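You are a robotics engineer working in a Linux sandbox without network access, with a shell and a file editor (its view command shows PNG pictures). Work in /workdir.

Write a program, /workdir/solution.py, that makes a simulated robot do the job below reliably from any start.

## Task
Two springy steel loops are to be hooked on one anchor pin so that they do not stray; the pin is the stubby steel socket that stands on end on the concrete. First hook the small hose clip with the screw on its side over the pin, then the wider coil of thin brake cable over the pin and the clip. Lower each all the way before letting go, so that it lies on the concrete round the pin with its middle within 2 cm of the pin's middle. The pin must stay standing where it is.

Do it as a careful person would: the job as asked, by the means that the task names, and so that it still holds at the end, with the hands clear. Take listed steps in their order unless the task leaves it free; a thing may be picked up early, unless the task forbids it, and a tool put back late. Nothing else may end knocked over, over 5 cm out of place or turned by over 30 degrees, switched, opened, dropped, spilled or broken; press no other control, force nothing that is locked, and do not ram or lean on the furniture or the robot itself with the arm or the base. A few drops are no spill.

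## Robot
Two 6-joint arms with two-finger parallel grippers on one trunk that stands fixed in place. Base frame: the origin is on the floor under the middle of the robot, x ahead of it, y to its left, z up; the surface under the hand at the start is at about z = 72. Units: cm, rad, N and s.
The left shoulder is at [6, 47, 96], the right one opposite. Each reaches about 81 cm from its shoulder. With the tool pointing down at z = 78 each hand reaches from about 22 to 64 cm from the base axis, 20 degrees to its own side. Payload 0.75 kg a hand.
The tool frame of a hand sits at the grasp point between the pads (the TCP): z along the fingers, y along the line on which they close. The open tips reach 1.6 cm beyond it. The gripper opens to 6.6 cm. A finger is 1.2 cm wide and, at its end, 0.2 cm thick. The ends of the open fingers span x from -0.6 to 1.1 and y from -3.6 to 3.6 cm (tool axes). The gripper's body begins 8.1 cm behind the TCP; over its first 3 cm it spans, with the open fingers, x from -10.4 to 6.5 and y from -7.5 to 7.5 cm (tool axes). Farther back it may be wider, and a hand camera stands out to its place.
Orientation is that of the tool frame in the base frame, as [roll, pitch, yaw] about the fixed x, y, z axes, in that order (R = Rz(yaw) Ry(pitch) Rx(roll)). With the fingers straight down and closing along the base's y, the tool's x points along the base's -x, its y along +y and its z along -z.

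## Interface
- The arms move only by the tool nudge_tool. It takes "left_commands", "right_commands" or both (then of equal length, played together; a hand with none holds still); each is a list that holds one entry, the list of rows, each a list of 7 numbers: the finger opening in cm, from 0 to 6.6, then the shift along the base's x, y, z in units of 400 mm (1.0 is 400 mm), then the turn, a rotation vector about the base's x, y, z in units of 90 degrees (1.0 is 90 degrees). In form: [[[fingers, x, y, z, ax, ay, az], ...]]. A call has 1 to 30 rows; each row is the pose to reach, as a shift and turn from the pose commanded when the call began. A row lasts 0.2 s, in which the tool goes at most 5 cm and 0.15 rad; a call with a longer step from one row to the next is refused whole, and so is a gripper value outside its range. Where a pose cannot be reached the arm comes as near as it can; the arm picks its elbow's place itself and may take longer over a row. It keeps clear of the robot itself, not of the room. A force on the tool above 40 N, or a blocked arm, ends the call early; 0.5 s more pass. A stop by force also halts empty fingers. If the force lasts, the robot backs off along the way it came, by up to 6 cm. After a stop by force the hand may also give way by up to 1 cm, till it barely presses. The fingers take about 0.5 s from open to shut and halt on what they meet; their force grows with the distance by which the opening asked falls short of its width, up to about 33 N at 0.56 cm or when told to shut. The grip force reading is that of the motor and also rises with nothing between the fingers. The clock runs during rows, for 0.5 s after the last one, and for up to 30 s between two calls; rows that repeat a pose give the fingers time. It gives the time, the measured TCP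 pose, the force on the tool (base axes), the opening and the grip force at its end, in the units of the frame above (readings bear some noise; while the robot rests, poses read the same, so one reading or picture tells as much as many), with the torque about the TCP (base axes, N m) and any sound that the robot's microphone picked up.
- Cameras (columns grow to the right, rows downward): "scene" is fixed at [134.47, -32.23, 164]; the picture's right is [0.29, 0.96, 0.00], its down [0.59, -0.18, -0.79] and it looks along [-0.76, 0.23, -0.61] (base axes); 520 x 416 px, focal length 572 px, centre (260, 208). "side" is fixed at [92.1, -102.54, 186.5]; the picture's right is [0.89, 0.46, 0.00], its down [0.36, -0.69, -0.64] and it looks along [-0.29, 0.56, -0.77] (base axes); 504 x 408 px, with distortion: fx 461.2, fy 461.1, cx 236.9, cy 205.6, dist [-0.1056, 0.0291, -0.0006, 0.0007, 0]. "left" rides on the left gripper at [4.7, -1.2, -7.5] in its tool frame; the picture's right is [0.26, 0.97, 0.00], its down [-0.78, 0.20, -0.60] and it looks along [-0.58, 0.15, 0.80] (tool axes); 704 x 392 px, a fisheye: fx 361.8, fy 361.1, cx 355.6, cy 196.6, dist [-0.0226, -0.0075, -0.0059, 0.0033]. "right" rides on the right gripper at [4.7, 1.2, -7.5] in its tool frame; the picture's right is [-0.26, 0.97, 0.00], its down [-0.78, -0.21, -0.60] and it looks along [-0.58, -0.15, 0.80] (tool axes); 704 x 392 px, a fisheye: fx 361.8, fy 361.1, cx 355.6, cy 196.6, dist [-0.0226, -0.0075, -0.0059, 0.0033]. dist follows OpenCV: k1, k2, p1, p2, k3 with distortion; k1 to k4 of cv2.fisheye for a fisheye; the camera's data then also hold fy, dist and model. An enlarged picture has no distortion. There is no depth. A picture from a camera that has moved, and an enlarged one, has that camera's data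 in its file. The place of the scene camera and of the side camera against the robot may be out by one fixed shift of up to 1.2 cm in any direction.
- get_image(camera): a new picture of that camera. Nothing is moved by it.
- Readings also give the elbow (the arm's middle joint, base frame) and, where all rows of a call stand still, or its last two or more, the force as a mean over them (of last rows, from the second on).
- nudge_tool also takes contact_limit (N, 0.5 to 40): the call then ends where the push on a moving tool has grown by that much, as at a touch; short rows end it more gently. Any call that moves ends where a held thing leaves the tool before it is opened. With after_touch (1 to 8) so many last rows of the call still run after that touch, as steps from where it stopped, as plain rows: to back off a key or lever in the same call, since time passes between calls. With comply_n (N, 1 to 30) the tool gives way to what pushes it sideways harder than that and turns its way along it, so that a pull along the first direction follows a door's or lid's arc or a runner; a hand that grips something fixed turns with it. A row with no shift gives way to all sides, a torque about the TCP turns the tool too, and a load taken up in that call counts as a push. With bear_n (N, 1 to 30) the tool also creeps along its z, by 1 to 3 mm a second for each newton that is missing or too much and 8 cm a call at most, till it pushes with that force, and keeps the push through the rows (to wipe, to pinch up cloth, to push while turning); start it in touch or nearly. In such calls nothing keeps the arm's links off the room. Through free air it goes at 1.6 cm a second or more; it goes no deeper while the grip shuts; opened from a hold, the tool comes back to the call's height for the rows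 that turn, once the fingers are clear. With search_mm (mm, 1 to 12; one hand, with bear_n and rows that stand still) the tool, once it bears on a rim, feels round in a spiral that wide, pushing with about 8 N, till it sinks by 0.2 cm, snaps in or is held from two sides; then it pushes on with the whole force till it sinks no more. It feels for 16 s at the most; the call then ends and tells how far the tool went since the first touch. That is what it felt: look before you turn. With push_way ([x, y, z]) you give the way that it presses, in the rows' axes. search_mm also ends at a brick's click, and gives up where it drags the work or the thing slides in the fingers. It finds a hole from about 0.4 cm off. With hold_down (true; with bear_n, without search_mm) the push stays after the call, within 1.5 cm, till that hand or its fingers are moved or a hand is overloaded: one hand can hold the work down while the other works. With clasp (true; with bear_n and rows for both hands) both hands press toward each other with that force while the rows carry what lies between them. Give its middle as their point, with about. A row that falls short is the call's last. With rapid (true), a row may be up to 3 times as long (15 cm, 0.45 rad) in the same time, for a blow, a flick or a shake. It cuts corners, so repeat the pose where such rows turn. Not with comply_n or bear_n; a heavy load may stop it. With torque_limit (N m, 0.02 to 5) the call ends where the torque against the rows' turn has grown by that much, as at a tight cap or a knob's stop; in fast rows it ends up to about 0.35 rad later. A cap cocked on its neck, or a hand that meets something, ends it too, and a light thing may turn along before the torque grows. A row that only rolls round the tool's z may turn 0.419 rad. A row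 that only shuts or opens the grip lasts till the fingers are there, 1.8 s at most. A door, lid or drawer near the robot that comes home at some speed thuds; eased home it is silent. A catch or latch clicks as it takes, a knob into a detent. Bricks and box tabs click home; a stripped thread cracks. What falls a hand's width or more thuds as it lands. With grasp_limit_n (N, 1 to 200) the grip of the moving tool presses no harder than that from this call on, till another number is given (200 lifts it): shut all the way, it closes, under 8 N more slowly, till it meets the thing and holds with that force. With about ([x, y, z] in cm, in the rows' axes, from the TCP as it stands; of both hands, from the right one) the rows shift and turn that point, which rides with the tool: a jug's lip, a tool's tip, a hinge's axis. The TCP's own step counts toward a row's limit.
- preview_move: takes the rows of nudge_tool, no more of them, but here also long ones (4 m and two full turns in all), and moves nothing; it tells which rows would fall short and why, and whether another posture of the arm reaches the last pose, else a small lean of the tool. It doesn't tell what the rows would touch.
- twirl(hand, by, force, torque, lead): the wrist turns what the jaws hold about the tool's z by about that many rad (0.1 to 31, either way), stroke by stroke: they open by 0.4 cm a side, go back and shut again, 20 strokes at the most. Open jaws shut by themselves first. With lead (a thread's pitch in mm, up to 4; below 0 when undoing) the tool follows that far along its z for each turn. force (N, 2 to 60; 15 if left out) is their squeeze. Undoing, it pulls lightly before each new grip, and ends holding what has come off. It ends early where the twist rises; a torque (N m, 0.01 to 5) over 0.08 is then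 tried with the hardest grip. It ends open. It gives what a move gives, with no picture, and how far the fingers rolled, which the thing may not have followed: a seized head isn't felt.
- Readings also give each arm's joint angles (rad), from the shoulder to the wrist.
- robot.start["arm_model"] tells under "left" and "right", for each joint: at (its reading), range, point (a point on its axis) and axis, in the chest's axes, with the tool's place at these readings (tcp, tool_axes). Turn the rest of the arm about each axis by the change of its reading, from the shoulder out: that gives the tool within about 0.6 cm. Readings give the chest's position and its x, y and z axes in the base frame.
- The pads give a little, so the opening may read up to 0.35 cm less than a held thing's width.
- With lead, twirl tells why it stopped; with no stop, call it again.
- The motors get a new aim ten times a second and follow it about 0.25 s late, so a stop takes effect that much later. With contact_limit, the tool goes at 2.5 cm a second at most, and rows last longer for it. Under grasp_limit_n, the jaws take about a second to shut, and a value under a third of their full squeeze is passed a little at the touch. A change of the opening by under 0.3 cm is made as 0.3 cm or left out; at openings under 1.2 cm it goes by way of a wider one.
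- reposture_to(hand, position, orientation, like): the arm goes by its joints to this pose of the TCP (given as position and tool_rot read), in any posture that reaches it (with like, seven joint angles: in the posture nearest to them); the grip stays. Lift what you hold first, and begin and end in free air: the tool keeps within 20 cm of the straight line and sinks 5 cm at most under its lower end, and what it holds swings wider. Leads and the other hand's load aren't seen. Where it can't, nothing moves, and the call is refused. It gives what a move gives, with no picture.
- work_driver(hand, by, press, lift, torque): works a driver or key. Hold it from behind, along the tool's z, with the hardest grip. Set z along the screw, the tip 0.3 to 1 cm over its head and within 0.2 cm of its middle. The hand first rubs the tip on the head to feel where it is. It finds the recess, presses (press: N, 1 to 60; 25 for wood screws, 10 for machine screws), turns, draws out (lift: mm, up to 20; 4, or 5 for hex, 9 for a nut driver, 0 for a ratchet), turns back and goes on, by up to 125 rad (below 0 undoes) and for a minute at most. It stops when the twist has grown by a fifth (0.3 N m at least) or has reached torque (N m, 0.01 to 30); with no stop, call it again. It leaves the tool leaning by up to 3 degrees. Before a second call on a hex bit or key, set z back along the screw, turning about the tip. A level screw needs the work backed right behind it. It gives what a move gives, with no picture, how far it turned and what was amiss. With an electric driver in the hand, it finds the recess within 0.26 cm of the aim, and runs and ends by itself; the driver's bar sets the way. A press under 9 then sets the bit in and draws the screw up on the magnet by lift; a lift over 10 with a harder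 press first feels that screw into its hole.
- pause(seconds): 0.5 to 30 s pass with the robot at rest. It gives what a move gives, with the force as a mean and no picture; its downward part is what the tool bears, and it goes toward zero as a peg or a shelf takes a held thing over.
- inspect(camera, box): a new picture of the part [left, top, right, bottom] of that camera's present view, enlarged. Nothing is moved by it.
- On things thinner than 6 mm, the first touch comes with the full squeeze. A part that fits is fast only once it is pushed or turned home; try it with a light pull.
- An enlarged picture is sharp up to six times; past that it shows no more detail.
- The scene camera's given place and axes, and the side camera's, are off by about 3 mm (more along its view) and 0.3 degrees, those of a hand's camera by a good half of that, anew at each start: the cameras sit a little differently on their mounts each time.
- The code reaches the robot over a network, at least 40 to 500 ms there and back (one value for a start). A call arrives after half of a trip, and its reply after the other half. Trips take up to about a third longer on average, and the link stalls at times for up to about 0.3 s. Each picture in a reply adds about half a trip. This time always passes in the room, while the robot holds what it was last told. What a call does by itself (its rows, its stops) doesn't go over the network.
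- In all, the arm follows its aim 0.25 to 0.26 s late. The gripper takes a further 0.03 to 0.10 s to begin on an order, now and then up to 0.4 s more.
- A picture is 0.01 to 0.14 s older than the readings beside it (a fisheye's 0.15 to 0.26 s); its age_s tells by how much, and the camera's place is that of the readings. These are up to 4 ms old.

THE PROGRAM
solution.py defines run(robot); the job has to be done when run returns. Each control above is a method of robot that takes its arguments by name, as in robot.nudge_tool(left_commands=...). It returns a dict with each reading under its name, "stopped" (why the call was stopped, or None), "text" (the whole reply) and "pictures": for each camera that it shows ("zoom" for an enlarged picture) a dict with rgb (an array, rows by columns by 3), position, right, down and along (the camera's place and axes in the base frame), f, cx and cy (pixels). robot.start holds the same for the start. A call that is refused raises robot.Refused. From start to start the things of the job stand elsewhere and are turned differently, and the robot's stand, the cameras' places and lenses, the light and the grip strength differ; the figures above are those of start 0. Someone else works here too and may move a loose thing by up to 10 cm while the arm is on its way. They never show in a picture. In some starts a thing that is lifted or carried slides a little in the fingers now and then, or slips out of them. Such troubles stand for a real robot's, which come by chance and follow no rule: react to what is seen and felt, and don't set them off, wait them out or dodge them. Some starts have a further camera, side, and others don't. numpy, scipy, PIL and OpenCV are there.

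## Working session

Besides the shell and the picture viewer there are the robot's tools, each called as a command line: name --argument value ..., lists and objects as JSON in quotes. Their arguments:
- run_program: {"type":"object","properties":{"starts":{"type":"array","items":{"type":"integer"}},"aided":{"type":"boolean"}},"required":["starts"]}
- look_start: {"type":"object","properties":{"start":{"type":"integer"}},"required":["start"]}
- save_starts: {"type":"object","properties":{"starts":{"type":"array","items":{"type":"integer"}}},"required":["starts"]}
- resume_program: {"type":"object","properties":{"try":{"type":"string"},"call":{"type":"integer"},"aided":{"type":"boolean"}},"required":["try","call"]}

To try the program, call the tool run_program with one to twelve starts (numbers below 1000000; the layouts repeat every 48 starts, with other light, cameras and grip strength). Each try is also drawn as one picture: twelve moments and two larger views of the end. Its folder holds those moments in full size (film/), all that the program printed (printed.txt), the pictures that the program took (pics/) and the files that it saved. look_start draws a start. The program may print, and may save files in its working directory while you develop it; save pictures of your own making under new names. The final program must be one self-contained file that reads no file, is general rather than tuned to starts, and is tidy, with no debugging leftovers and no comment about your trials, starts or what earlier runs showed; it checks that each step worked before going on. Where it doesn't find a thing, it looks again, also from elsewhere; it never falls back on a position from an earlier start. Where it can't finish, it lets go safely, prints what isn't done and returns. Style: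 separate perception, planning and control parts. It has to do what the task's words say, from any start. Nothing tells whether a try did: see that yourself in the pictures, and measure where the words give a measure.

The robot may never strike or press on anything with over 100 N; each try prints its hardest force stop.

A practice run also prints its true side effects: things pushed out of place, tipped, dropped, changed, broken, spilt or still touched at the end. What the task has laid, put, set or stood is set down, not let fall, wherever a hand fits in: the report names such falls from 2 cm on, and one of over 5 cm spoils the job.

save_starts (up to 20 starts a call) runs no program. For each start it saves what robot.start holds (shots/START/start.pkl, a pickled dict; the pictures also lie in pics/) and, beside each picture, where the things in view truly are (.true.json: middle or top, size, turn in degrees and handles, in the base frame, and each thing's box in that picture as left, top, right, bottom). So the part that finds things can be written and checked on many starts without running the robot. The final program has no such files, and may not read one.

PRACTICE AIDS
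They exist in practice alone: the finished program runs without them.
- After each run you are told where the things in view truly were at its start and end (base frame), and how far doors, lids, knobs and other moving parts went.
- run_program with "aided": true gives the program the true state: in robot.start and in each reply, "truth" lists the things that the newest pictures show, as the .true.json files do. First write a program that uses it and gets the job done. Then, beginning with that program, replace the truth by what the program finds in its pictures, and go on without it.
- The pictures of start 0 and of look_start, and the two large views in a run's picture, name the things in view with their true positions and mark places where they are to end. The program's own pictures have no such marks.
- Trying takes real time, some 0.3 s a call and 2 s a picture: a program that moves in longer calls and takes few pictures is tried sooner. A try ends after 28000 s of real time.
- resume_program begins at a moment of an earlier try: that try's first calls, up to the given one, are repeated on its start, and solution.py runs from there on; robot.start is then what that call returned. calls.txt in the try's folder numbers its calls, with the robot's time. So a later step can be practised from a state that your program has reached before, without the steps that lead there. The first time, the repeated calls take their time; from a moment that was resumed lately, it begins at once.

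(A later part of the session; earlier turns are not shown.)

View /workdir/dev/m1.png

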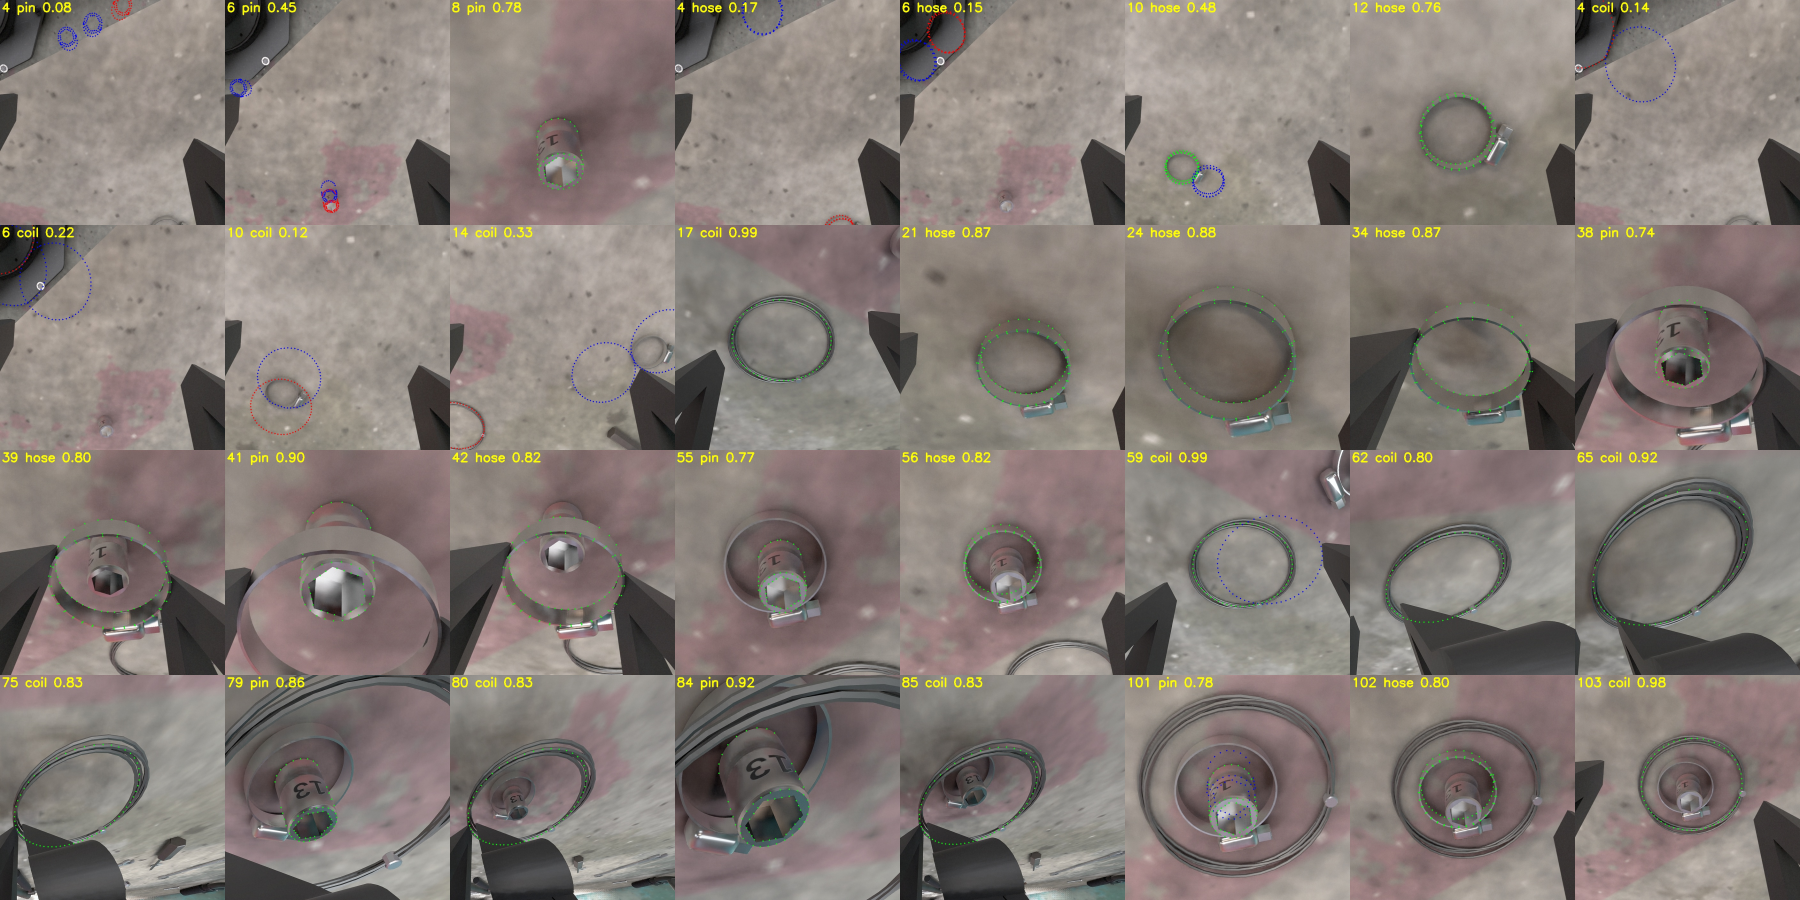

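```bash
cd /workdir; wc -l dev/main.py dev/tail.py; sed -n 1,420p dev/main.py
```

```text
 1052 dev/main.py
   66 dev/tail.py
 1118 total
"""Hook a hose clip and then a coil of brake cable over a socket that stands on the concrete.

Perception fits the outlines of the three things to the edges in enlarged hand-camera pictures.
Planning picks the hand, its lean and its turn by reach and clearance. Control moves the soft arms
along straight lines and feels for the concrete. Units are cm and rad, in the base frame.
"""
from dataclasses import dataclass, replace
from itertools import product

import cv2
import numpy as np
from scipy import ndimage
from scipy.spatial.transform import Rotation

UP = np.array([0.0, 0.0, 1.0])
SURFACE = 72.0  # nominal height of the concrete


class Trouble(Exception):
    """A step did not work."""


class Stopped(Trouble):
    """The robot ended a move early."""


# --------------------------------------------------------------------------------------- geometry

def turn(vector):
    return cv2.Rodrigues(np.asarray(vector, float))[0]


def turn_between(start, end):
    """The rotation vector that takes one frame to another."""
    return Rotation.from_matrix(end @ start.T).as_rotvec()


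def turn_onto(a, b):
    """The smallest rotation that takes direction a to direction b."""
    axis = np.cross(a, b)
    sine = np.linalg.norm(axis)
    return turn(axis / max(sine, 1e-12) * np.arctan2(sine, a @ b))


def unit(vectors):
    return vectors / np.linalg.norm(vectors, axis=-1, keepdims=True)


def heading(yaw):
    return np.array([np.cos(yaw), np.sin(yaw), 0.0])


def flat(vector):
    return vector * [1, 1, 0]


def apart(a, b):
    """Distance as seen from above."""
    return np.linalg.norm(flat(a - b))


@dataclass
class Pose:
    position: np.ndarray
    frame: np.ndarray

    def shifted(self, shift):
        return Pose(self.position + shift, self.frame)

    def path_to(self, other, shares):
        spin = turn_between(self.frame, other.frame)
        return [Pose(self.position + share * (other.position - self.position), turn(share * spin) @ self.frame)
                for share in shares]

    def steps_to(self, other, shift, angle):
        far = np.linalg.norm(other.position - self.position)
        spin = np.linalg.norm(turn_between(self.frame, other.frame))
        return int(np.ceil(max(1, far / shift, spin / angle)))


# ------------------------------------------------------------------------------ perception: shapes
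# An outline is a pair of arrays, points and tangents, in a frame at the middle of the thing's base.

def circle(radius, z, count):
    angles = np.arange(count) * 2 * np.pi / count
    cos, sin, zero = np.cos(angles), np.sin(angles), np.zeros(count)
    return np.c_[radius * cos, radius * sin, zero + z], np.c_[-sin, cos, zero]


def line(start, end, count):
    start, way = np.asarray(start, float), np.subtract(end, start)
    return start + np.linspace(0.15, 0.85, count)[:, None] * way, np.tile(unit(way), (count, 1))


def facing(arc, eye, side=1):
    """The part of a circle whose outer (1) or inner (-1) side the eye sees."""
    points, tangents = arc
    seen = side * ((eye - points)[:, :2] * points[:, :2]).sum(1) > 0
    return points[seen], tangents[seen]


def joined(parts):
    return tuple(np.vstack(arrays) for arrays in zip(*parts))


class Clip:
    """A thin band with a screw housing on its outside, gripped across."""
    name = "hose clip"
    radius, inner, height = 2.1, 2.025, 0.88
    rim, strands, blur = (2.06, 0.88), 1, 0.0
    faint, sure = 0.22, 0.42  # fit that is worth a closer look; fit that is believed
    opening, squeeze, held_width, release = 6.6, 16, (3.4, 5.8), 1.5

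    def outline(self, eye):
        return joined([circle(self.radius, self.height, 60), circle(self.inner, self.height, 60),
                       facing(circle(self.radius, 0, 60), eye), facing(circle(self.inner, 0, 90), eye, -1)])

    @staticmethod
    def screw_outlines():
        """Lengthwise and crosswise edges of a screw on the x axis, with its head at either end."""
        lengthwise = [line([2.93, -0.9, 0.5], [2.93, 0.9, 0.5], 10), line([2.5, -0.8, 1.0], [2.5, 0.8, 1.0], 6)]
        crosswise = [line([2.2, y, 0.6], [2.9, y, 0.6], 5) for y in (-1.45, -0.85, 0.85, 1.45)]
        return joined(lengthwise), joined(crosswise)

    def posts(self, screw):
        band = circle(2.06, 0, 36)[0]
        housing = np.array([[2.52, y, 0] for y in np.linspace(-1.1, 1.1, 7)]) @ turn(screw * UP).T
        return np.vstack([np.c_[band[:, :2], np.tile([0.08, 1.05], (36, 1))],
                          np.c_[housing[:, :2], np.tile([0.42, 1.2], (7, 1))]])


class Coil:
    """A few turns of cable, gripped by its wall."""
    name = "coil of brake cable"
    radius, height = 3.98, 0.4
    rim, strands, blur = (3.98, 0.2), 2.5, 0.22
    faint, sure = 0.28, 0.5
    opening, squeeze, held_width, release = 2.4, 200, (0.2, 1.3), 0.85

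    def outline(self, eye):
        return circle(self.radius, self.height / 2, 120)

    def posts(self, screw):
        return np.c_[circle(self.radius, 0, 60)[0][:, :2], np.tile([0.3, 0.45], (60, 1))]


class Pin:
    """A socket on end: a cylinder with a hexagonal hole in its top."""
    name = "pin"
    radius, hexagon, height = 0.915, 0.74, 2.72
    rim, strands, blur = (0.86, 2.72), 1, 0.0
    faint, sure = 0.35, 0.5

    def outline(self, eye):
        corners = circle(self.hexagon, self.height, 6)[0]
        parts = [circle(*self.rim, 48)] + [line(corners[k - 1], corners[k], 7) for k in range(6)]
        far = np.hypot(*eye[:2])
        if far > 3 * self.radius:
            parts.append(facing(circle(self.radius, 0, 40), eye))
            for side in (-1, 1):
                flank = self.radius * heading(np.arctan2(eye[1], eye[0]) + side * np.arccos(self.radius / far))
                parts.append(line(flank + UP, flank + self.height * UP, 8))
        return joined(parts)

    def posts(self, screw):
        return np.array([[0, 0, 0.95, 2.8]])


CLIP, COIL, PIN = Clip(), Coil(), Pin()


# ---------------------------------------------------------------------------- perception: pictures

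def sharp_edges(rgb):
    """Sub-pixel places and normals of thin, sharp edges; the concrete's soft mottling gives few."""
    image = np.log(rgb.astype(np.float32) + 25)
    image = 0.7 * image + 0.3 * image.mean(2, keepdims=True)
    fine = cv2.GaussianBlur(image, (0, 0), 1.3)
    band = fine - cv2.GaussianBlur(image, (0, 0), 4.0)
    bx, by, fx, fy = (cv2.Sobel(layer, cv2.CV_32F, *way, scale=1 / 8)
                      for layer in (band, fine) for way in ((1, 0), (0, 1)))
    strength = np.sqrt(np.maximum((bx * fx + by * fy).mean(2), 0))
    cos2, sin2 = (bx * fx - by * fy).mean(2), (bx * fy + by * fx).mean(2)
    weight = strength / (np.hypot(cos2, sin2) + 1e-12)
    cos2, sin2, mean = (cv2.GaussianBlur(layer, (0, 0), 1.6) for layer in (cos2 * weight, sin2 * weight, strength))
    aligned = np.hypot(cos2, sin2)
    noise = min(np.median(aligned), 1.8 * np.percentile(aligned, 25))
    keep = (aligned > max(2.6 * noise, 0.002)) & (aligned > 0.6 * mean)
    keep &= strength > 0.15 * cv2.dilate(strength, np.ones((9, 9)))
    keep[:4] = keep[-4:] = keep[:, :4] = keep[:, -4:] = False

    v, u = np.nonzero(keep)
    angle = np.arctan2(sin2[v, u], cos2[v, u]) / 2
    normals = np.c_[np.cos(angle), np.sin(angle)]
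    before, here, after = (ndimage.map_coordinates(strength, [v + k * normals[:, 1], u + k * normals[:, 0]], order=1)
                           for k in (-1, 0, 1))
    crest = (here > before) & (here >= after)
    mask = np.zeros(strength.shape, np.uint8)
    mask[v[crest], u[crest]] = 1
    _, chain, boxes, _ = cv2.connectedComponentsWithStats(mask)
    crest &= boxes[:, 2:4].max(1)[chain[v, u]] >= 7
    shift = 0.5 * (before - after)[crest] / (before + after - 2 * here)[crest]
    return np.c_[u, v][crest] + shift[:, None] * normals[crest], normals[crest]


class View:
    """The edges in one enlarged picture, with the camera that took it."""

    def __init__(self, picture):
        self.position = np.array(picture["position"], float)
        self.axes = Rotation.from_matrix([picture["right"], picture["down"], picture["along"]]).as_matrix()
        self.focal, self.middle = picture["f"], np.array([picture["cx"], picture["cy"]]) - 0.5
        self.points, self.normals = sharp_edges(picture["rgb"])
        index = np.zeros(picture["rgb"].shape[:2], np.float32)
        columns, rows = np.round(self.points).astype(int).T
        index[rows, columns] = np.arange(len(self.points)) + 1
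        self.index = np.where(index > 0, index, cv2.dilate(index, np.ones((1, 2)))).astype(int) - 1

    def project(self, points):
        local = (points - self.position) @ self.axes.T
        return self.middle + self.focal * local[..., :2] / np.maximum(local[..., 2:], 0.5)

    def scale(self, place):
        """Pixels per cm at a place."""
        return self.focal / max((place - self.position) @ self.axes[2], 2.0)

    def on_plane(self, origin, frame):
        """The edge points and their normals, cast on the x-y plane of a frame."""
        eye = (self.position - origin) @ frame
        rays = [np.c_[(pixels - self.middle) / self.focal, np.ones(len(pixels))] @ self.axes @ frame
                for pixels in (self.points, self.points + self.normals[:, ::-1] * [0.5, -0.5])]
        down = unit(rays[0])[:, 2] < -0.2
        points, ahead = (eye[:2] - eye[2] * ray[down, :2] / ray[down, 2:] for ray in rays)
        return points, unit(ahead - points)[:, ::-1] * [1, -1]

    def match(self, points, tangents, width):
        """For each outline point: its normal in the picture, and the gaps to and pulls of like edges."""
        pixels = self.project(points)
        normals = unit(self.project(points + 0.01 * tangents) - pixels + 1e-9)[:, ::-1] * [1, -1]
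        steps = np.arange(-2.5 * width, 2.5 * width + 0.1, 0.7)
        at = np.round(pixels[:, None] + steps[:, None] * normals[:, None]).astype(int)
        rows, columns = self.index.shape
        hit = self.index[at[..., 1].clip(0, rows - 1), at[..., 0].clip(0, columns - 1)]
        gaps = np.einsum("ijk,ik->ij", self.points[hit] - pixels[:, None], normals)
        alike = (hit >= 0) & (np.abs(np.einsum("ijk,ik->ij", self.normals[hit], normals)) > 0.95)
        for k in (1, 2):
            alike[:, k:] &= ~(alike[:, :-k] & (np.abs(gaps[:, k:] - gaps[:, :-k]) < 1))
        return normals, gaps, alike * np.exp(-0.5 * (gaps / width) ** 2)


# ----------------------------------------------------------------------------- perception: fitting

@dataclass
class Guess:
    """Where a thing's base is expected, and how far off that may be sideways, in height and in tilt."""
    place: np.ndarray
    wide: float
    high: float
    tilt: float = 0.07


@dataclass
class Sighting:
    shape: object
    place: np.ndarray
    frame: np.ndarray
    merit: float = 0.0  # share of the outline that is seen, less a toll for lying far from the guess
    screw: float = 0.0  # direction of the clip's screw

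    @property
    def axis(self):
        return self.frame[:, 2]

    @property
    def top(self):
        return self.place + self.shape.rim[1] * self.axis

    def posts(self):
        """The thing as upright posts: rows of x, y, radius and height."""
        return self.shape.posts(self.screw) + [*self.place[:2], 0, 0]


def circle_centres(points, normals, radius, span, count):
    """The best supported centres of circles of one radius, with their votes."""
    cell = 0.06 * radius
    size = 2 * int(span / cell) + 3
    votes = np.zeros((size, size, 16), np.float32)
    for way in (normals, -normals):
        at = np.round((points + radius * way) / cell).astype(int) + size // 2
        sector = (np.arctan2(way[:, 1], way[:, 0]) * 8 / np.pi + 16).astype(int) % 16
        inside = ((at >= 0) & (at < size)).all(1)
        votes[at[inside, 0], at[inside, 1], sector[inside]] = 1
    tally = np.minimum(cv2.GaussianBlur(votes, (0, 0), 0.8), 0.35).sum(2)
    tally -= 0.5 * cv2.GaussianBlur(tally, (0, 0), 4)
    peaks = np.argwhere((tally == cv2.dilate(tally, np.ones((5, 5)))) & (tally > 0.5))
    values = tally[tuple(peaks.T)]
    return [(values[k], (peaks[k] - size // 2) * cell) for k in np.argsort(-values)[:count]]


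def seeds(view, shape, guess):
    """Rough poses at which the edges suggest the shape's top rim, best first."""
    radius, height = shape.rim
    across = unit(np.cross(UP, guess.place - view.position) + 1e-9)
    found = []
    for tilt in (0, -1.1 * guess.tilt, 1.1 * guess.tilt):
        frame = turn(across * tilt)
        origin = guess.place + height * frame[:, 2]
        points, normals = view.on_plane(origin, frame)
        for size in (1, 0.96, 1.04, 0.92, 1.08):
            for votes, centre in circle_centres(points, normals, radius * size, 2.5 * guess.wide, 6):
                top = view.position + (origin + frame[:, :2] @ centre - view.position) / size
                found.append((votes, top - height * frame[:, 2], frame))
    return [seed[1:] for seed in sorted(found, key=lambda seed: -seed[0])]


def refine(view, shape, place, frame, guess, tolerances):
    """Pull the outline onto the edges, once for each tolerance (a share of the shape's radius)."""
    scale = view.scale(place)
    stiffness = np.array([guess.wide, guess.wide, guess.high, guess.tilt, guess.tilt, 1.0]) ** -2.0

    def strain():
        return np.r_[place - guess.place, -frame[1, 2], frame[0, 2], 0]

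    def outline():
        return [part @ frame.T for part in shape.outline((view.position - place) @ frame)]

    for tolerance in tolerances:
        width = max(tolerance * shape.radius * scale, shape.blur * scale, 1.0)
        arms, tangents = outline()
        normals, gaps, pulls = view.match(place + arms, tangents, width)
        total = pulls.sum(1)
        gap = (pulls * gaps).sum(1) / (total + 1e-9)
        weight = total / (total + 0.35 * shape.strands) / (2 * width) ** 2
        local = (place + arms - view.position) @ view.axes.T
        depth = np.maximum(local[:, 2:], 0.5)
        slope = np.c_[normals, -(normals * local[:, :2] / depth).sum(1)] * view.focal / depth @ view.axes
        rows = np.c_[slope, np.cross(arms, slope)]
        step = np.linalg.solve(rows.T @ (weight[:, None] * rows) + np.diag(stiffness),
                               1.4 * rows.T @ (weight * gap) - stiffness * strain())
        place, frame = place + step[:3], turn(step[3:]) @ frame

    arms, tangents = outline()
    pulls = view.match(place + arms, tangents, max(shape.blur * scale, 0.012 * scale, 1.0))[2]
    seen = np.minimum(pulls.sum(1) / shape.strands, 1) if shape.strands > 1 else pulls.max(1)
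    return Sighting(shape, place, frame, seen.mean() - 0.008 * stiffness @ strain() ** 2)


def best_apart(view, sightings, pixels):
    """The three best sightings that lie so many pixels from each other."""
    kept = []
    for sighting in sorted(sightings, key=lambda s: -s.merit):
        if all(np.linalg.norm(view.project(sighting.top) - view.project(k.top)) > pixels for k in kept):
            kept.append(sighting)
    return kept[:3]


def find(view, shape, guess):
    """Sightings of a shape near a guess, best first."""
    chance = np.random.default_rng(0)
    rough = [refine(view, shape, place, frame @ turn(UP * chance.uniform(0, 7)), guess, (0.05, 0.035, 0.02))
             for place, frame in seeds(view, shape, guess)[:40]]
    found = []
    for best in best_apart(view, rough, 6):
        promising = all(best.merit > 0.6 * other.merit for other in found)
        for shake in range(24 if promising else 3):
            top = best.top + (best.top - view.position) * chance.normal(0, 0.012)
            top += chance.normal(0, 0.02 * shape.radius, 3)
            frame = turn(chance.normal(0, [0.05, 0.05, 0])) @ best.frame @ turn(UP * chance.uniform(0, 7) * (shake % 2))
            other = refine(view, shape, top - shape.rim[1] * frame[:, 2], frame, guess, (0.03, 0.015, 0, 0))
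            best = max(best, other, key=lambda s: s.merit)
        found.append(refine(view, shape, best.place, best.frame, guess, (0, 0, 0, 0)))
    return best_apart(view, found, 30)


def screw_direction(view, clip):
    """The direction from the clip's middle in which its screw's edges are seen best."""
    width = max(1.0, 0.06 * view.scale(clip.place))
    outlines = CLIP.screw_outlines()

    def support(angle):
        frame = turn_onto(UP, clip.axis) @ turn(angle * UP)
        return np.prod([view.match(clip.place + points @ frame.T, tangents @ frame.T, width)[2].max(1).mean() + 0.02
                        for points, tangents in outlines])

    return max(np.radians(np.arange(0, 360, 2)), key=support)


def recognise(view, shape, guess):
    """The sighting of a shape near a guess, or None where none is good enough to act on."""
    found = find(view, shape, guess)
    if not found or found[0].merit < shape.sure:
        return None
    return replace(found[0], screw=screw_direction(view, found[0])) if shape is CLIP else found[0]


# --------------------------------------------------------------------------------------- planning

TIP = np.array([0.3, 0.0, 1.6])  # midway between the fingertips, in the tool frame
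TIP_HALF_WIDTH = 0.55
LEANS = np.radians(np.arange(0, 43, 3.5))
SWINGS = np.radians(np.arange(-96, 97, 8))
HANDOVER_COST = 3.0


class Chain:
    """Kinematics and reach of one arm."""
    JOINTS = [0, 1, 3, 4, 5, 6]

    def __init__(self, start, side):
        model = start["arm_model"][side]
        chest = Pose(np.array(start["chest position"]), Rotation.from_matrix(start["chest axes"]).as_matrix().T)
        self.readings = np.array(model["at"])[self.JOINTS]
        self.points = chest.position + np.array(model["point"])[self.JOINTS] @ chest.frame.T
        self.axes = unit(np.array(model["axis"])[self.JOINTS] @ chest.frame.T)
        self.tool = Pose(chest.position + chest.frame @ model["tcp"],
                         chest.frame @ Rotation.from_matrix(model["tool_axes"]).as_matrix().T)
        self.shoulder, elbow, wrist = self.points[[1, 2, 4]]
        self.span = np.linalg.norm(elbow - self.shoulder) + np.linalg.norm(wrist - elbow)
        self.hand_length = np.linalg.norm(self.tool.position - wrist)
        self.least_rise = np.arcsin(unit(elbow - self.shoulder)[2]) + model["at"][1] - model["range"][1][1]
```

```bash
cd /workdir; sed -n 420,800p dev/main.py
```

```text
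        self.least_rise = np.arcsin(unit(elbow - self.shoulder)[2]) + model["at"][1] - model["range"][1][1]

    def forward(self, joints):
        """The tool's pose and the Jacobian."""
        rotation, shift, axes, points = np.eye(3), np.zeros(3), [], []
        for axis, point, angle in zip(self.axes, self.points, joints - self.readings):
            axes.append(rotation @ axis)
            points.append(rotation @ point + shift)
            rotation = rotation @ turn(axis * angle)
            shift = points[-1] - rotation @ point
        position = rotation @ self.tool.position + shift
        jacobian = np.vstack([np.cross(axes, position - np.array(points)).T, np.transpose(axes)])
        return Pose(position, rotation @ self.tool.frame), jacobian

    def inverse(self, pose, joints):
        for _ in range(30):
            now, jacobian = self.forward(joints)
            step = np.linalg.solve(jacobian, np.r_[pose.position - now.position, turn_between(now.frame, pose.frame)])
            joints = joints + step * 0.2 / max(np.abs(step).max(), 0.2)
            joints[2] = max(joints[2], 0.25)
            if np.abs(step).max() < 1e-5:
                break
        return joints

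    def bearing(self, place):
        return np.arctan2(*(place - self.shoulder)[1::-1])

    def strain(self, pose, margin):
        """A cost that grows as the arm or its wrist comes near straight; infinite beyond its reach."""
        reach = pose.position - self.hand_length * pose.frame[:, 2] - self.shoulder
        far = np.linalg.norm(reach)
        spare = self.span * np.cos(max(self.least_rise - np.arcsin(reach[2] / far), 0.2)) - far
        if spare < margin:
            return np.inf
        forearm = turn(unit(np.cross(UP, reach)) * np.arccos(far / self.span)) @ reach / far
        bend = np.arccos(np.clip(forearm @ pose.frame[:, 2], -1, 1))
        if not 0.3 + 0.1 * margin < bend < 2.0:
            return np.inf
        return 2 * np.exp((margin - spare) / 1.5) + np.exp((0.6 - bend) / 0.12)


@dataclass
class Stance:
    """How a hand stands at a ring that lies on the concrete."""
    yaw: float  # the direction that the camera faces and the fingers lean toward
    lean: float
    aside: float  # the ring's middle along the tool's y
    offset: np.ndarray  # the ring's middle from the place aimed at
    cost: float

    @property
    def frame(self):
        return hand_frame(self.yaw, self.lean)

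    def pose(self, place):
        """The tool's pose with its fingertips on the concrete."""
        frame = self.frame
        corner = TIP_HALF_WIDTH * np.sin(self.lean) * UP
        return Pose(place + self.offset + corner - frame @ (TIP + [0, self.aside, 0]), frame)


@dataclass
class Plan:
    side: str
    ring: Sighting
    pick: Stance
    goal: np.ndarray
    drop: Stance
    on_pin: bool

    @property
    def cost(self):
        return self.pick.cost + self.drop.cost + (self.pick.lean / 0.4) ** 2


def hand_frame(yaw, lean):
    return turn([0, 0, yaw]) @ turn([0, -lean, 0]) @ np.diag([-1.0, 1, -1])


def hand_outline(opening):
    """Points on the wedge-shaped fingers and on the camera, in the tool frame."""
    fingers = [TIP + [across * (TIP_HALF_WIDTH + 0.33 * rise), side * (opening / 2 + thickness), -rise]
               for rise, across, side in product((0, 0.6, 1.2, 2, 3), (-1, 0, 1), (-1, 1))
               for thickness in (0.1 * rise, 0.15 + 0.44 * rise)]
    return np.array(fingers + list(product((4.3, 6.5), (-2.4, -0.8, 0.8, 2.4), (-7.3,))))


def clearance(points, posts):
    """The least gap between points and posts that stand on the concrete."""
    beside = np.linalg.norm(points[:, None, :2] - posts[:, :2], axis=2) - posts[:, 2]
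    return np.maximum(beside, points[:, 2:] - SURFACE - posts[:, 3]).min(initial=np.inf)


def posts_gap(first, second):
    beside = np.linalg.norm(first[:, None, :2] - second[:, :2], axis=2)
    return (beside - first[:, 2:3] - second[:, 2]).min(initial=np.inf)


def crowding(gap):
    return 12 * np.exp(-gap / 0.35)


def posts_near(things, place):
    return np.vstack([np.empty((0, 4))] + [thing.posts() for thing in things if apart(thing.place, place) < 18])


def across_clip(clip, yaw):
    """Where the clip's middle lies between fingers that are centred on it, and how much its screw adds."""
    posts = CLIP.posts(clip.screw - yaw)
    posts = posts[np.abs(posts[:, 0]) < 1.2 + posts[:, 2]]
    low, high = (posts[:, 1] - posts[:, 2]).min(), (posts[:, 1] + posts[:, 2]).max()
    return -(low + high) / 2, high - low - 2 * CLIP.radius


def stances(chain, place, lean, aside):
    """The reachable stances at a place, costed by the arm's strain."""
    for swing in SWINGS:
        stance = Stance(chain.bearing(place) + swing, lean, aside, np.zeros(3), 0.0)
        stance.cost = chain.strain(stance.pose(place), 0.8) + 0.3 * swing ** 2
        if np.isfinite(stance.cost):
            yield stance


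def hand_clearance(stance, place, outline, posts):
    pose = stance.pose(place)
    return clearance(pose.position + outline @ pose.frame.T, posts)


def best_pick(chain, ring, others, lean, aside):
    posts, outline = posts_near(others, ring.place), hand_outline(ring.shape.opening)
    options = list(stances(chain, ring.place, lean, aside))
    for stance in options:
        if ring.shape is CLIP:
            stance.aside, extra = across_clip(ring, stance.yaw)
            stance.cost += 3 * min(extra, 0.7)
        stance.cost += crowding(hand_clearance(stance, ring.place, outline, posts))
    return min(options, key=lambda stance: stance.cost, default=None)


def best_drop(chain, shape, goal, others, lean, aside):
    posts, outline = posts_near(others, goal), hand_outline(1.4 if shape is COIL else shape.opening)
    shifts = [np.zeros(3)]
    if shape is COIL and any(apart(thing.place, goal) < shape.radius for thing in others):
        shifts = [np.array([x, y, 0]) for x, y in product(np.linspace(-1.2, 1.2, 9), repeat=2)]
    ring_posts = shape.posts(0) if shape is COIL else np.empty((0, 4))
    tolls = [crowding(posts_gap(ring_posts + [*(goal + shift)[:2], 0, 0], posts)) + (shift @ shift) ** 2
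             for shift in shifts]
    options = [replace(stance, offset=shifts[k], cost=stance.cost + tolls[k])
               for stance in stances(chain, goal, lean, aside) for k in np.argsort(tolls)[:12]]
    for stance in options:
        stance.cost += crowding(hand_clearance(stance, goal, outline, posts))
    return min(options, key=lambda stance: stance.cost, default=None)


def best_carry(chains, ring, goal, others, on_pin):
    """The cheapest way for one hand to take a ring to a goal; it keeps its lean, so the ring stays level."""
    best = None
    asides = (-COIL.radius, COIL.radius) if ring.shape is COIL else (0.0,)
    for lean, side, aside in product(LEANS, chains, asides):
        if best and (lean / 0.4) ** 2 > best.cost:
            break
        pick = best_pick(chains[side], ring, others, lean, aside)
        drop = pick and best_drop(chains[side], ring.shape, goal, others, lean, aside)
        if drop:
            plan = Plan(side, ring, pick, goal, drop, on_pin)
            best = plan if best is None or plan.cost < best.cost else best
    return best


def plan_transfer(chains, ring, pin, others):
    """Straight onto the pin, or first to a free spot where the other hand can take the ring over."""
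    direct = best_carry(chains, ring, pin.place, others, True)
    if direct and direct.cost < 2 * HANDOVER_COST:
        return direct
    posts = np.vstack([thing.posts() for thing in others])

    def awkwardness(spot):
        room = clearance(spot[None], posts) - ring.shape.radius
        return max(apart(spot, chain.shoulder) for chain in chains.values()) + 3 * max(0, 5.5 - room)

    spot = min((np.array([x, y, SURFACE]) for x, y in product(range(36, 50), range(-12, 13))), key=awkwardness)
    first = best_carry(chains, ring, spot, others, False)
    second = best_carry(chains, replace(ring, place=spot), pin.place, others, True)
    if first and second and (not direct or first.cost + second.cost + HANDOVER_COST < direct.cost):
        return first
    if not direct:
        raise Trouble(f"no hand can take the {ring.shape.name} to the pin")
    return direct


def viewpoint(chain, camera, place, distance, swing):
    """A pose from which the hand's camera sees a place clear of the fingers, as steeply as it can."""
    sight = camera + distance * unit(np.array([-0.41, -camera[1] / 9, 0.91]))
    for lean in np.radians(np.arange(-15, 45, 5)):
        frame = hand_frame(chain.bearing(place) + swing, lean)
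        pose = Pose(place - frame @ sight, frame)
        if np.isfinite(chain.strain(pose, 1.5)):
            return pose
    return None


def search_spots(shift):
    """Middles of overlapping pictures that cover the concrete within reach."""
    rows = ((36, (25, 8, -8, -25)), (49, (33, 16, 0, -16, -33)), (61, (25, 8, -8, -25)))
    return [np.array([x, y + shift, SURFACE]) for x, ys in rows for y in ys]


def lies_round(ring, pin, others):
    """Whether a ring lies round the pin, near its middle and not on top of anything."""
    gap = posts_gap(ring.posts(), posts_near([thing for thing in others if thing.shape is not PIN], pin.place))
    level = ring.axis @ pin.axis > np.cos(0.15)
    return level and apart(ring.place, pin.place) < min(1.7, ring.shape.radius - 0.8) and gap > 0


# ---------------------------------------------------------------------------------------- control

class Arm:
    """One arm with its hand and camera. Each joint's aim leads it by its sag and its friction."""

    def __init__(self, robot, side):
        self.robot, self.side = robot, side
        self.chain = Chain(robot.start, side)
        self.read(robot.start)
        self.aim, self.opening, self.bias = self.pose, 6.6, np.zeros(6)
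        self.lens = robot.start["pictures"][side]
        self.camera = (self.lens["position"] - self.pose.position) @ self.pose.frame
        self.camera_axes = np.array([self.lens[axis] for axis in ("right", "down", "along")]) @ self.pose.frame

    def read(self, reply):
        self.pose = Pose(np.array(reply[f"{self.side}_position"]),
                         Rotation.from_euler("xyz", reply[f"{self.side}_tool_rot"]).as_matrix())
        self.joints = np.array(reply[f"{self.side}_joint angles"])
        self.width = reply[f"{self.side}_width"]

    def view(self, place, radius):
        """An enlarged picture of so many cm round a place."""
        ray = self.camera_axes @ ((place - self.pose.position) @ self.pose.frame - self.camera)
        angle = np.arccos(unit(ray)[2])
        size = np.array(self.lens["rgb"].shape[1::-1])
        pixel = [self.lens["cx"], self.lens["cy"]] + self.lens["f"] * angle * unit(ray[:2] + 1e-9)
        pixel = np.clip(pixel, 30, size - 30)
        half = np.minimum(max(59, self.lens["f"] * radius / np.linalg.norm(ray)), np.minimum(pixel, size - pixel))
        box = [int(edge) for edge in (*(pixel - half), *(pixel + half))]
        return View(self.robot.inspect(camera=self.side, box=box)["pictures"]["zoom"])

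    def send(self, poses, **options):
        for first in range(0, len(poses), 30):
            part = poses[first:first + 30]
            rows = [[self.opening, *((pose.position - self.aim.position) / 40).tolist(),
                     *(turn_between(self.aim.frame, pose.frame) / (np.pi / 2)).tolist()] for pose in part]
            reply = self.robot.nudge_tool(**{f"{self.side}_commands": [rows]}, **options)
            self.read(reply)
            self.aim = self.pose if reply["stopped"] else part[-1]
            if reply["stopped"]:
                raise Stopped(reply["stopped"])

    def slack(self, pose):
        """How far each joint's aim lies from the joint on average, and its friction band round that."""
        lever = apart(pose.position, self.chain.shoulder) / 50
        return (self.bias + [0, -0.02 * lever, 0, 0, 0, 0],
                np.array([0.003, 0.009 + 0.011 * lever, 0.008, 0.002, 0.005, 0.003]))

    def lag(self):
        """The joints' angles, and how far their aims lie from them."""
        joints = self.chain.inverse(self.pose, self.joints[Chain.JOINTS])
        return joints, self.chain.inverse(self.aim, joints) - joints

    def move(self, goal, step=2.0, learn=True):
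        """Go straight to a pose, so many cm a row."""
        joints, lag = self.lag()
        mean, band = self.slack(self.pose)
        way, marks, driven = np.clip((lag - mean) / band, -1, 1), joints, np.zeros(6, bool)
        shares = np.linspace(0, 1, self.pose.steps_to(goal, step, 0.06 * step) + 1)[1:]
        aims = [self.aim]
        for pose in self.pose.path_to(goal, (shares + np.sin(shares * np.pi / 2)) / 2):
            joints = self.chain.inverse(pose, joints)
            turning = np.abs(joints - marks) > 0.002
            way, marks = np.where(turning, np.sign(joints - marks), way), np.where(turning, joints, marks)
            driven |= turning
            mean, band = self.slack(pose)
            aim = self.chain.forward(joints + mean + way * band)[0]
            aims += aims[-1].path_to(aim, np.linspace(0, 1, aims[-1].steps_to(aim, 4.5, 0.14) + 1)[1:])
        self.send(aims[1:] + aims[-1:])
        if learn:
            self.bias += driven * np.clip(0.6 * (self.lag()[1] - mean - way * band), -band / 2, band / 2)

    def travel(self, goal):
        """Move high above the things, where a stop by force comes from the joints' own friction."""
        try:
            self.move(goal, 2.5)
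        except Stopped:
            self.move(goal, 1.2)

    def reach(self, goal, step=0.8, tolerance=0.2):
        """Move near the things, and make sure that the hand got there."""
        for _ in range(3):
            self.move(goal, step)
            miss = np.linalg.norm(self.pose.position - goal.position)
            if miss < tolerance:
                return
        if miss > 0.4 + tolerance:
            raise Trouble(f"the {self.side} hand stays {miss:.1f} cm off its aim")

    def touch(self, goal):
        """Step down through a pose until the hand is held up; gives its height above that pose."""
        level = self.pose.position[2]
        while level > goal.position[2] - 1.5:
            before, level = self.pose.position[2], level - 0.25
            self.move(Pose(flat(goal.position) + level * UP, goal.frame), learn=False)
            now = self.pose.position[2]
            if now - level > 0.3 and before - now < 0.1:
                return now - goal.position[2]
        raise Trouble("the hand does not meet the concrete")

    def rise(self, height):
        """Go straight up until the fingertips are so high above the concrete."""
        tips = (self.pose.position + self.pose.frame @ TIP)[2] - SURFACE
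        if tips < height:
            self.move(self.pose.shifted((height - tips) * UP), 1.0)

    def fingers(self, opening, **options):
        self.opening = float(min(opening, 6.6))
        self.send([self.aim] * 4, **options)

    def parking(self):
        outward = np.sign(self.chain.shoulder[1])
        return Pose(np.array([32, 33 * outward, SURFACE + 23]), hand_frame(-0.5 * outward, 0))

    def begin(self):
        """Park by the joints, which also makes the arm's aim known exactly."""
        pose = self.parking()
        try:
            self.read(self.robot.reposture_to(
                hand=self.side, position=pose.position.tolist(), like=self.joints.tolist(),
                orientation=Rotation.from_matrix(pose.frame).as_euler("xyz").tolist()))
            self.aim = pose
        except self.robot.Refused:
            self.park()

    def park(self):
        if np.linalg.norm(self.pose.position - self.parking().position) > 3:
            self.rise(7)
            self.travel(self.parking())


class Transfer:
    """Carries out one plan: picks a ring up, brings it to its goal and sets it down."""
    CARRY = 4.0  # height of the ring's underside on the way: above the pin, and no higher than it must be

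    def __init__(self, arm, plan, pin):
        self.arm, self.plan, self.pin, self.shape = arm, plan, pin, plan.ring.shape
        self.taken_at = None  # the tool's pose when it gripped
        self.held = None  # the ring in the tool frame

    def run(self):
        try:
            self.pick()
            self.carry()
            if self.plan.on_pin:
                self.hook()
            else:
                self.set_down(self.pose_for(self.plan.goal))
        except Trouble:
            self.back_out()
            raise

    def holding(self):
        low, high = self.shape.held_width
        return self.arm.opening == 0 and low < self.arm.width < high

    def leaned(self, stance, place):
        """The stance, leaning a little more where the place turns out to need that."""
        for extra in np.radians(range(8)):
            option = replace(stance, lean=stance.lean + extra)
            if np.isfinite(self.arm.chain.strain(option.pose(place), 0.3)):
                return option
        raise Trouble(f"the {self.arm.side} hand cannot reach")

    def pick(self):
        arm, shape, ring, stance = self.arm, self.shape, self.plan.ring, self.plan.pick
        back = -(1.5 + 4 * np.tan(stance.lean)) * heading(stance.yaw)
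```

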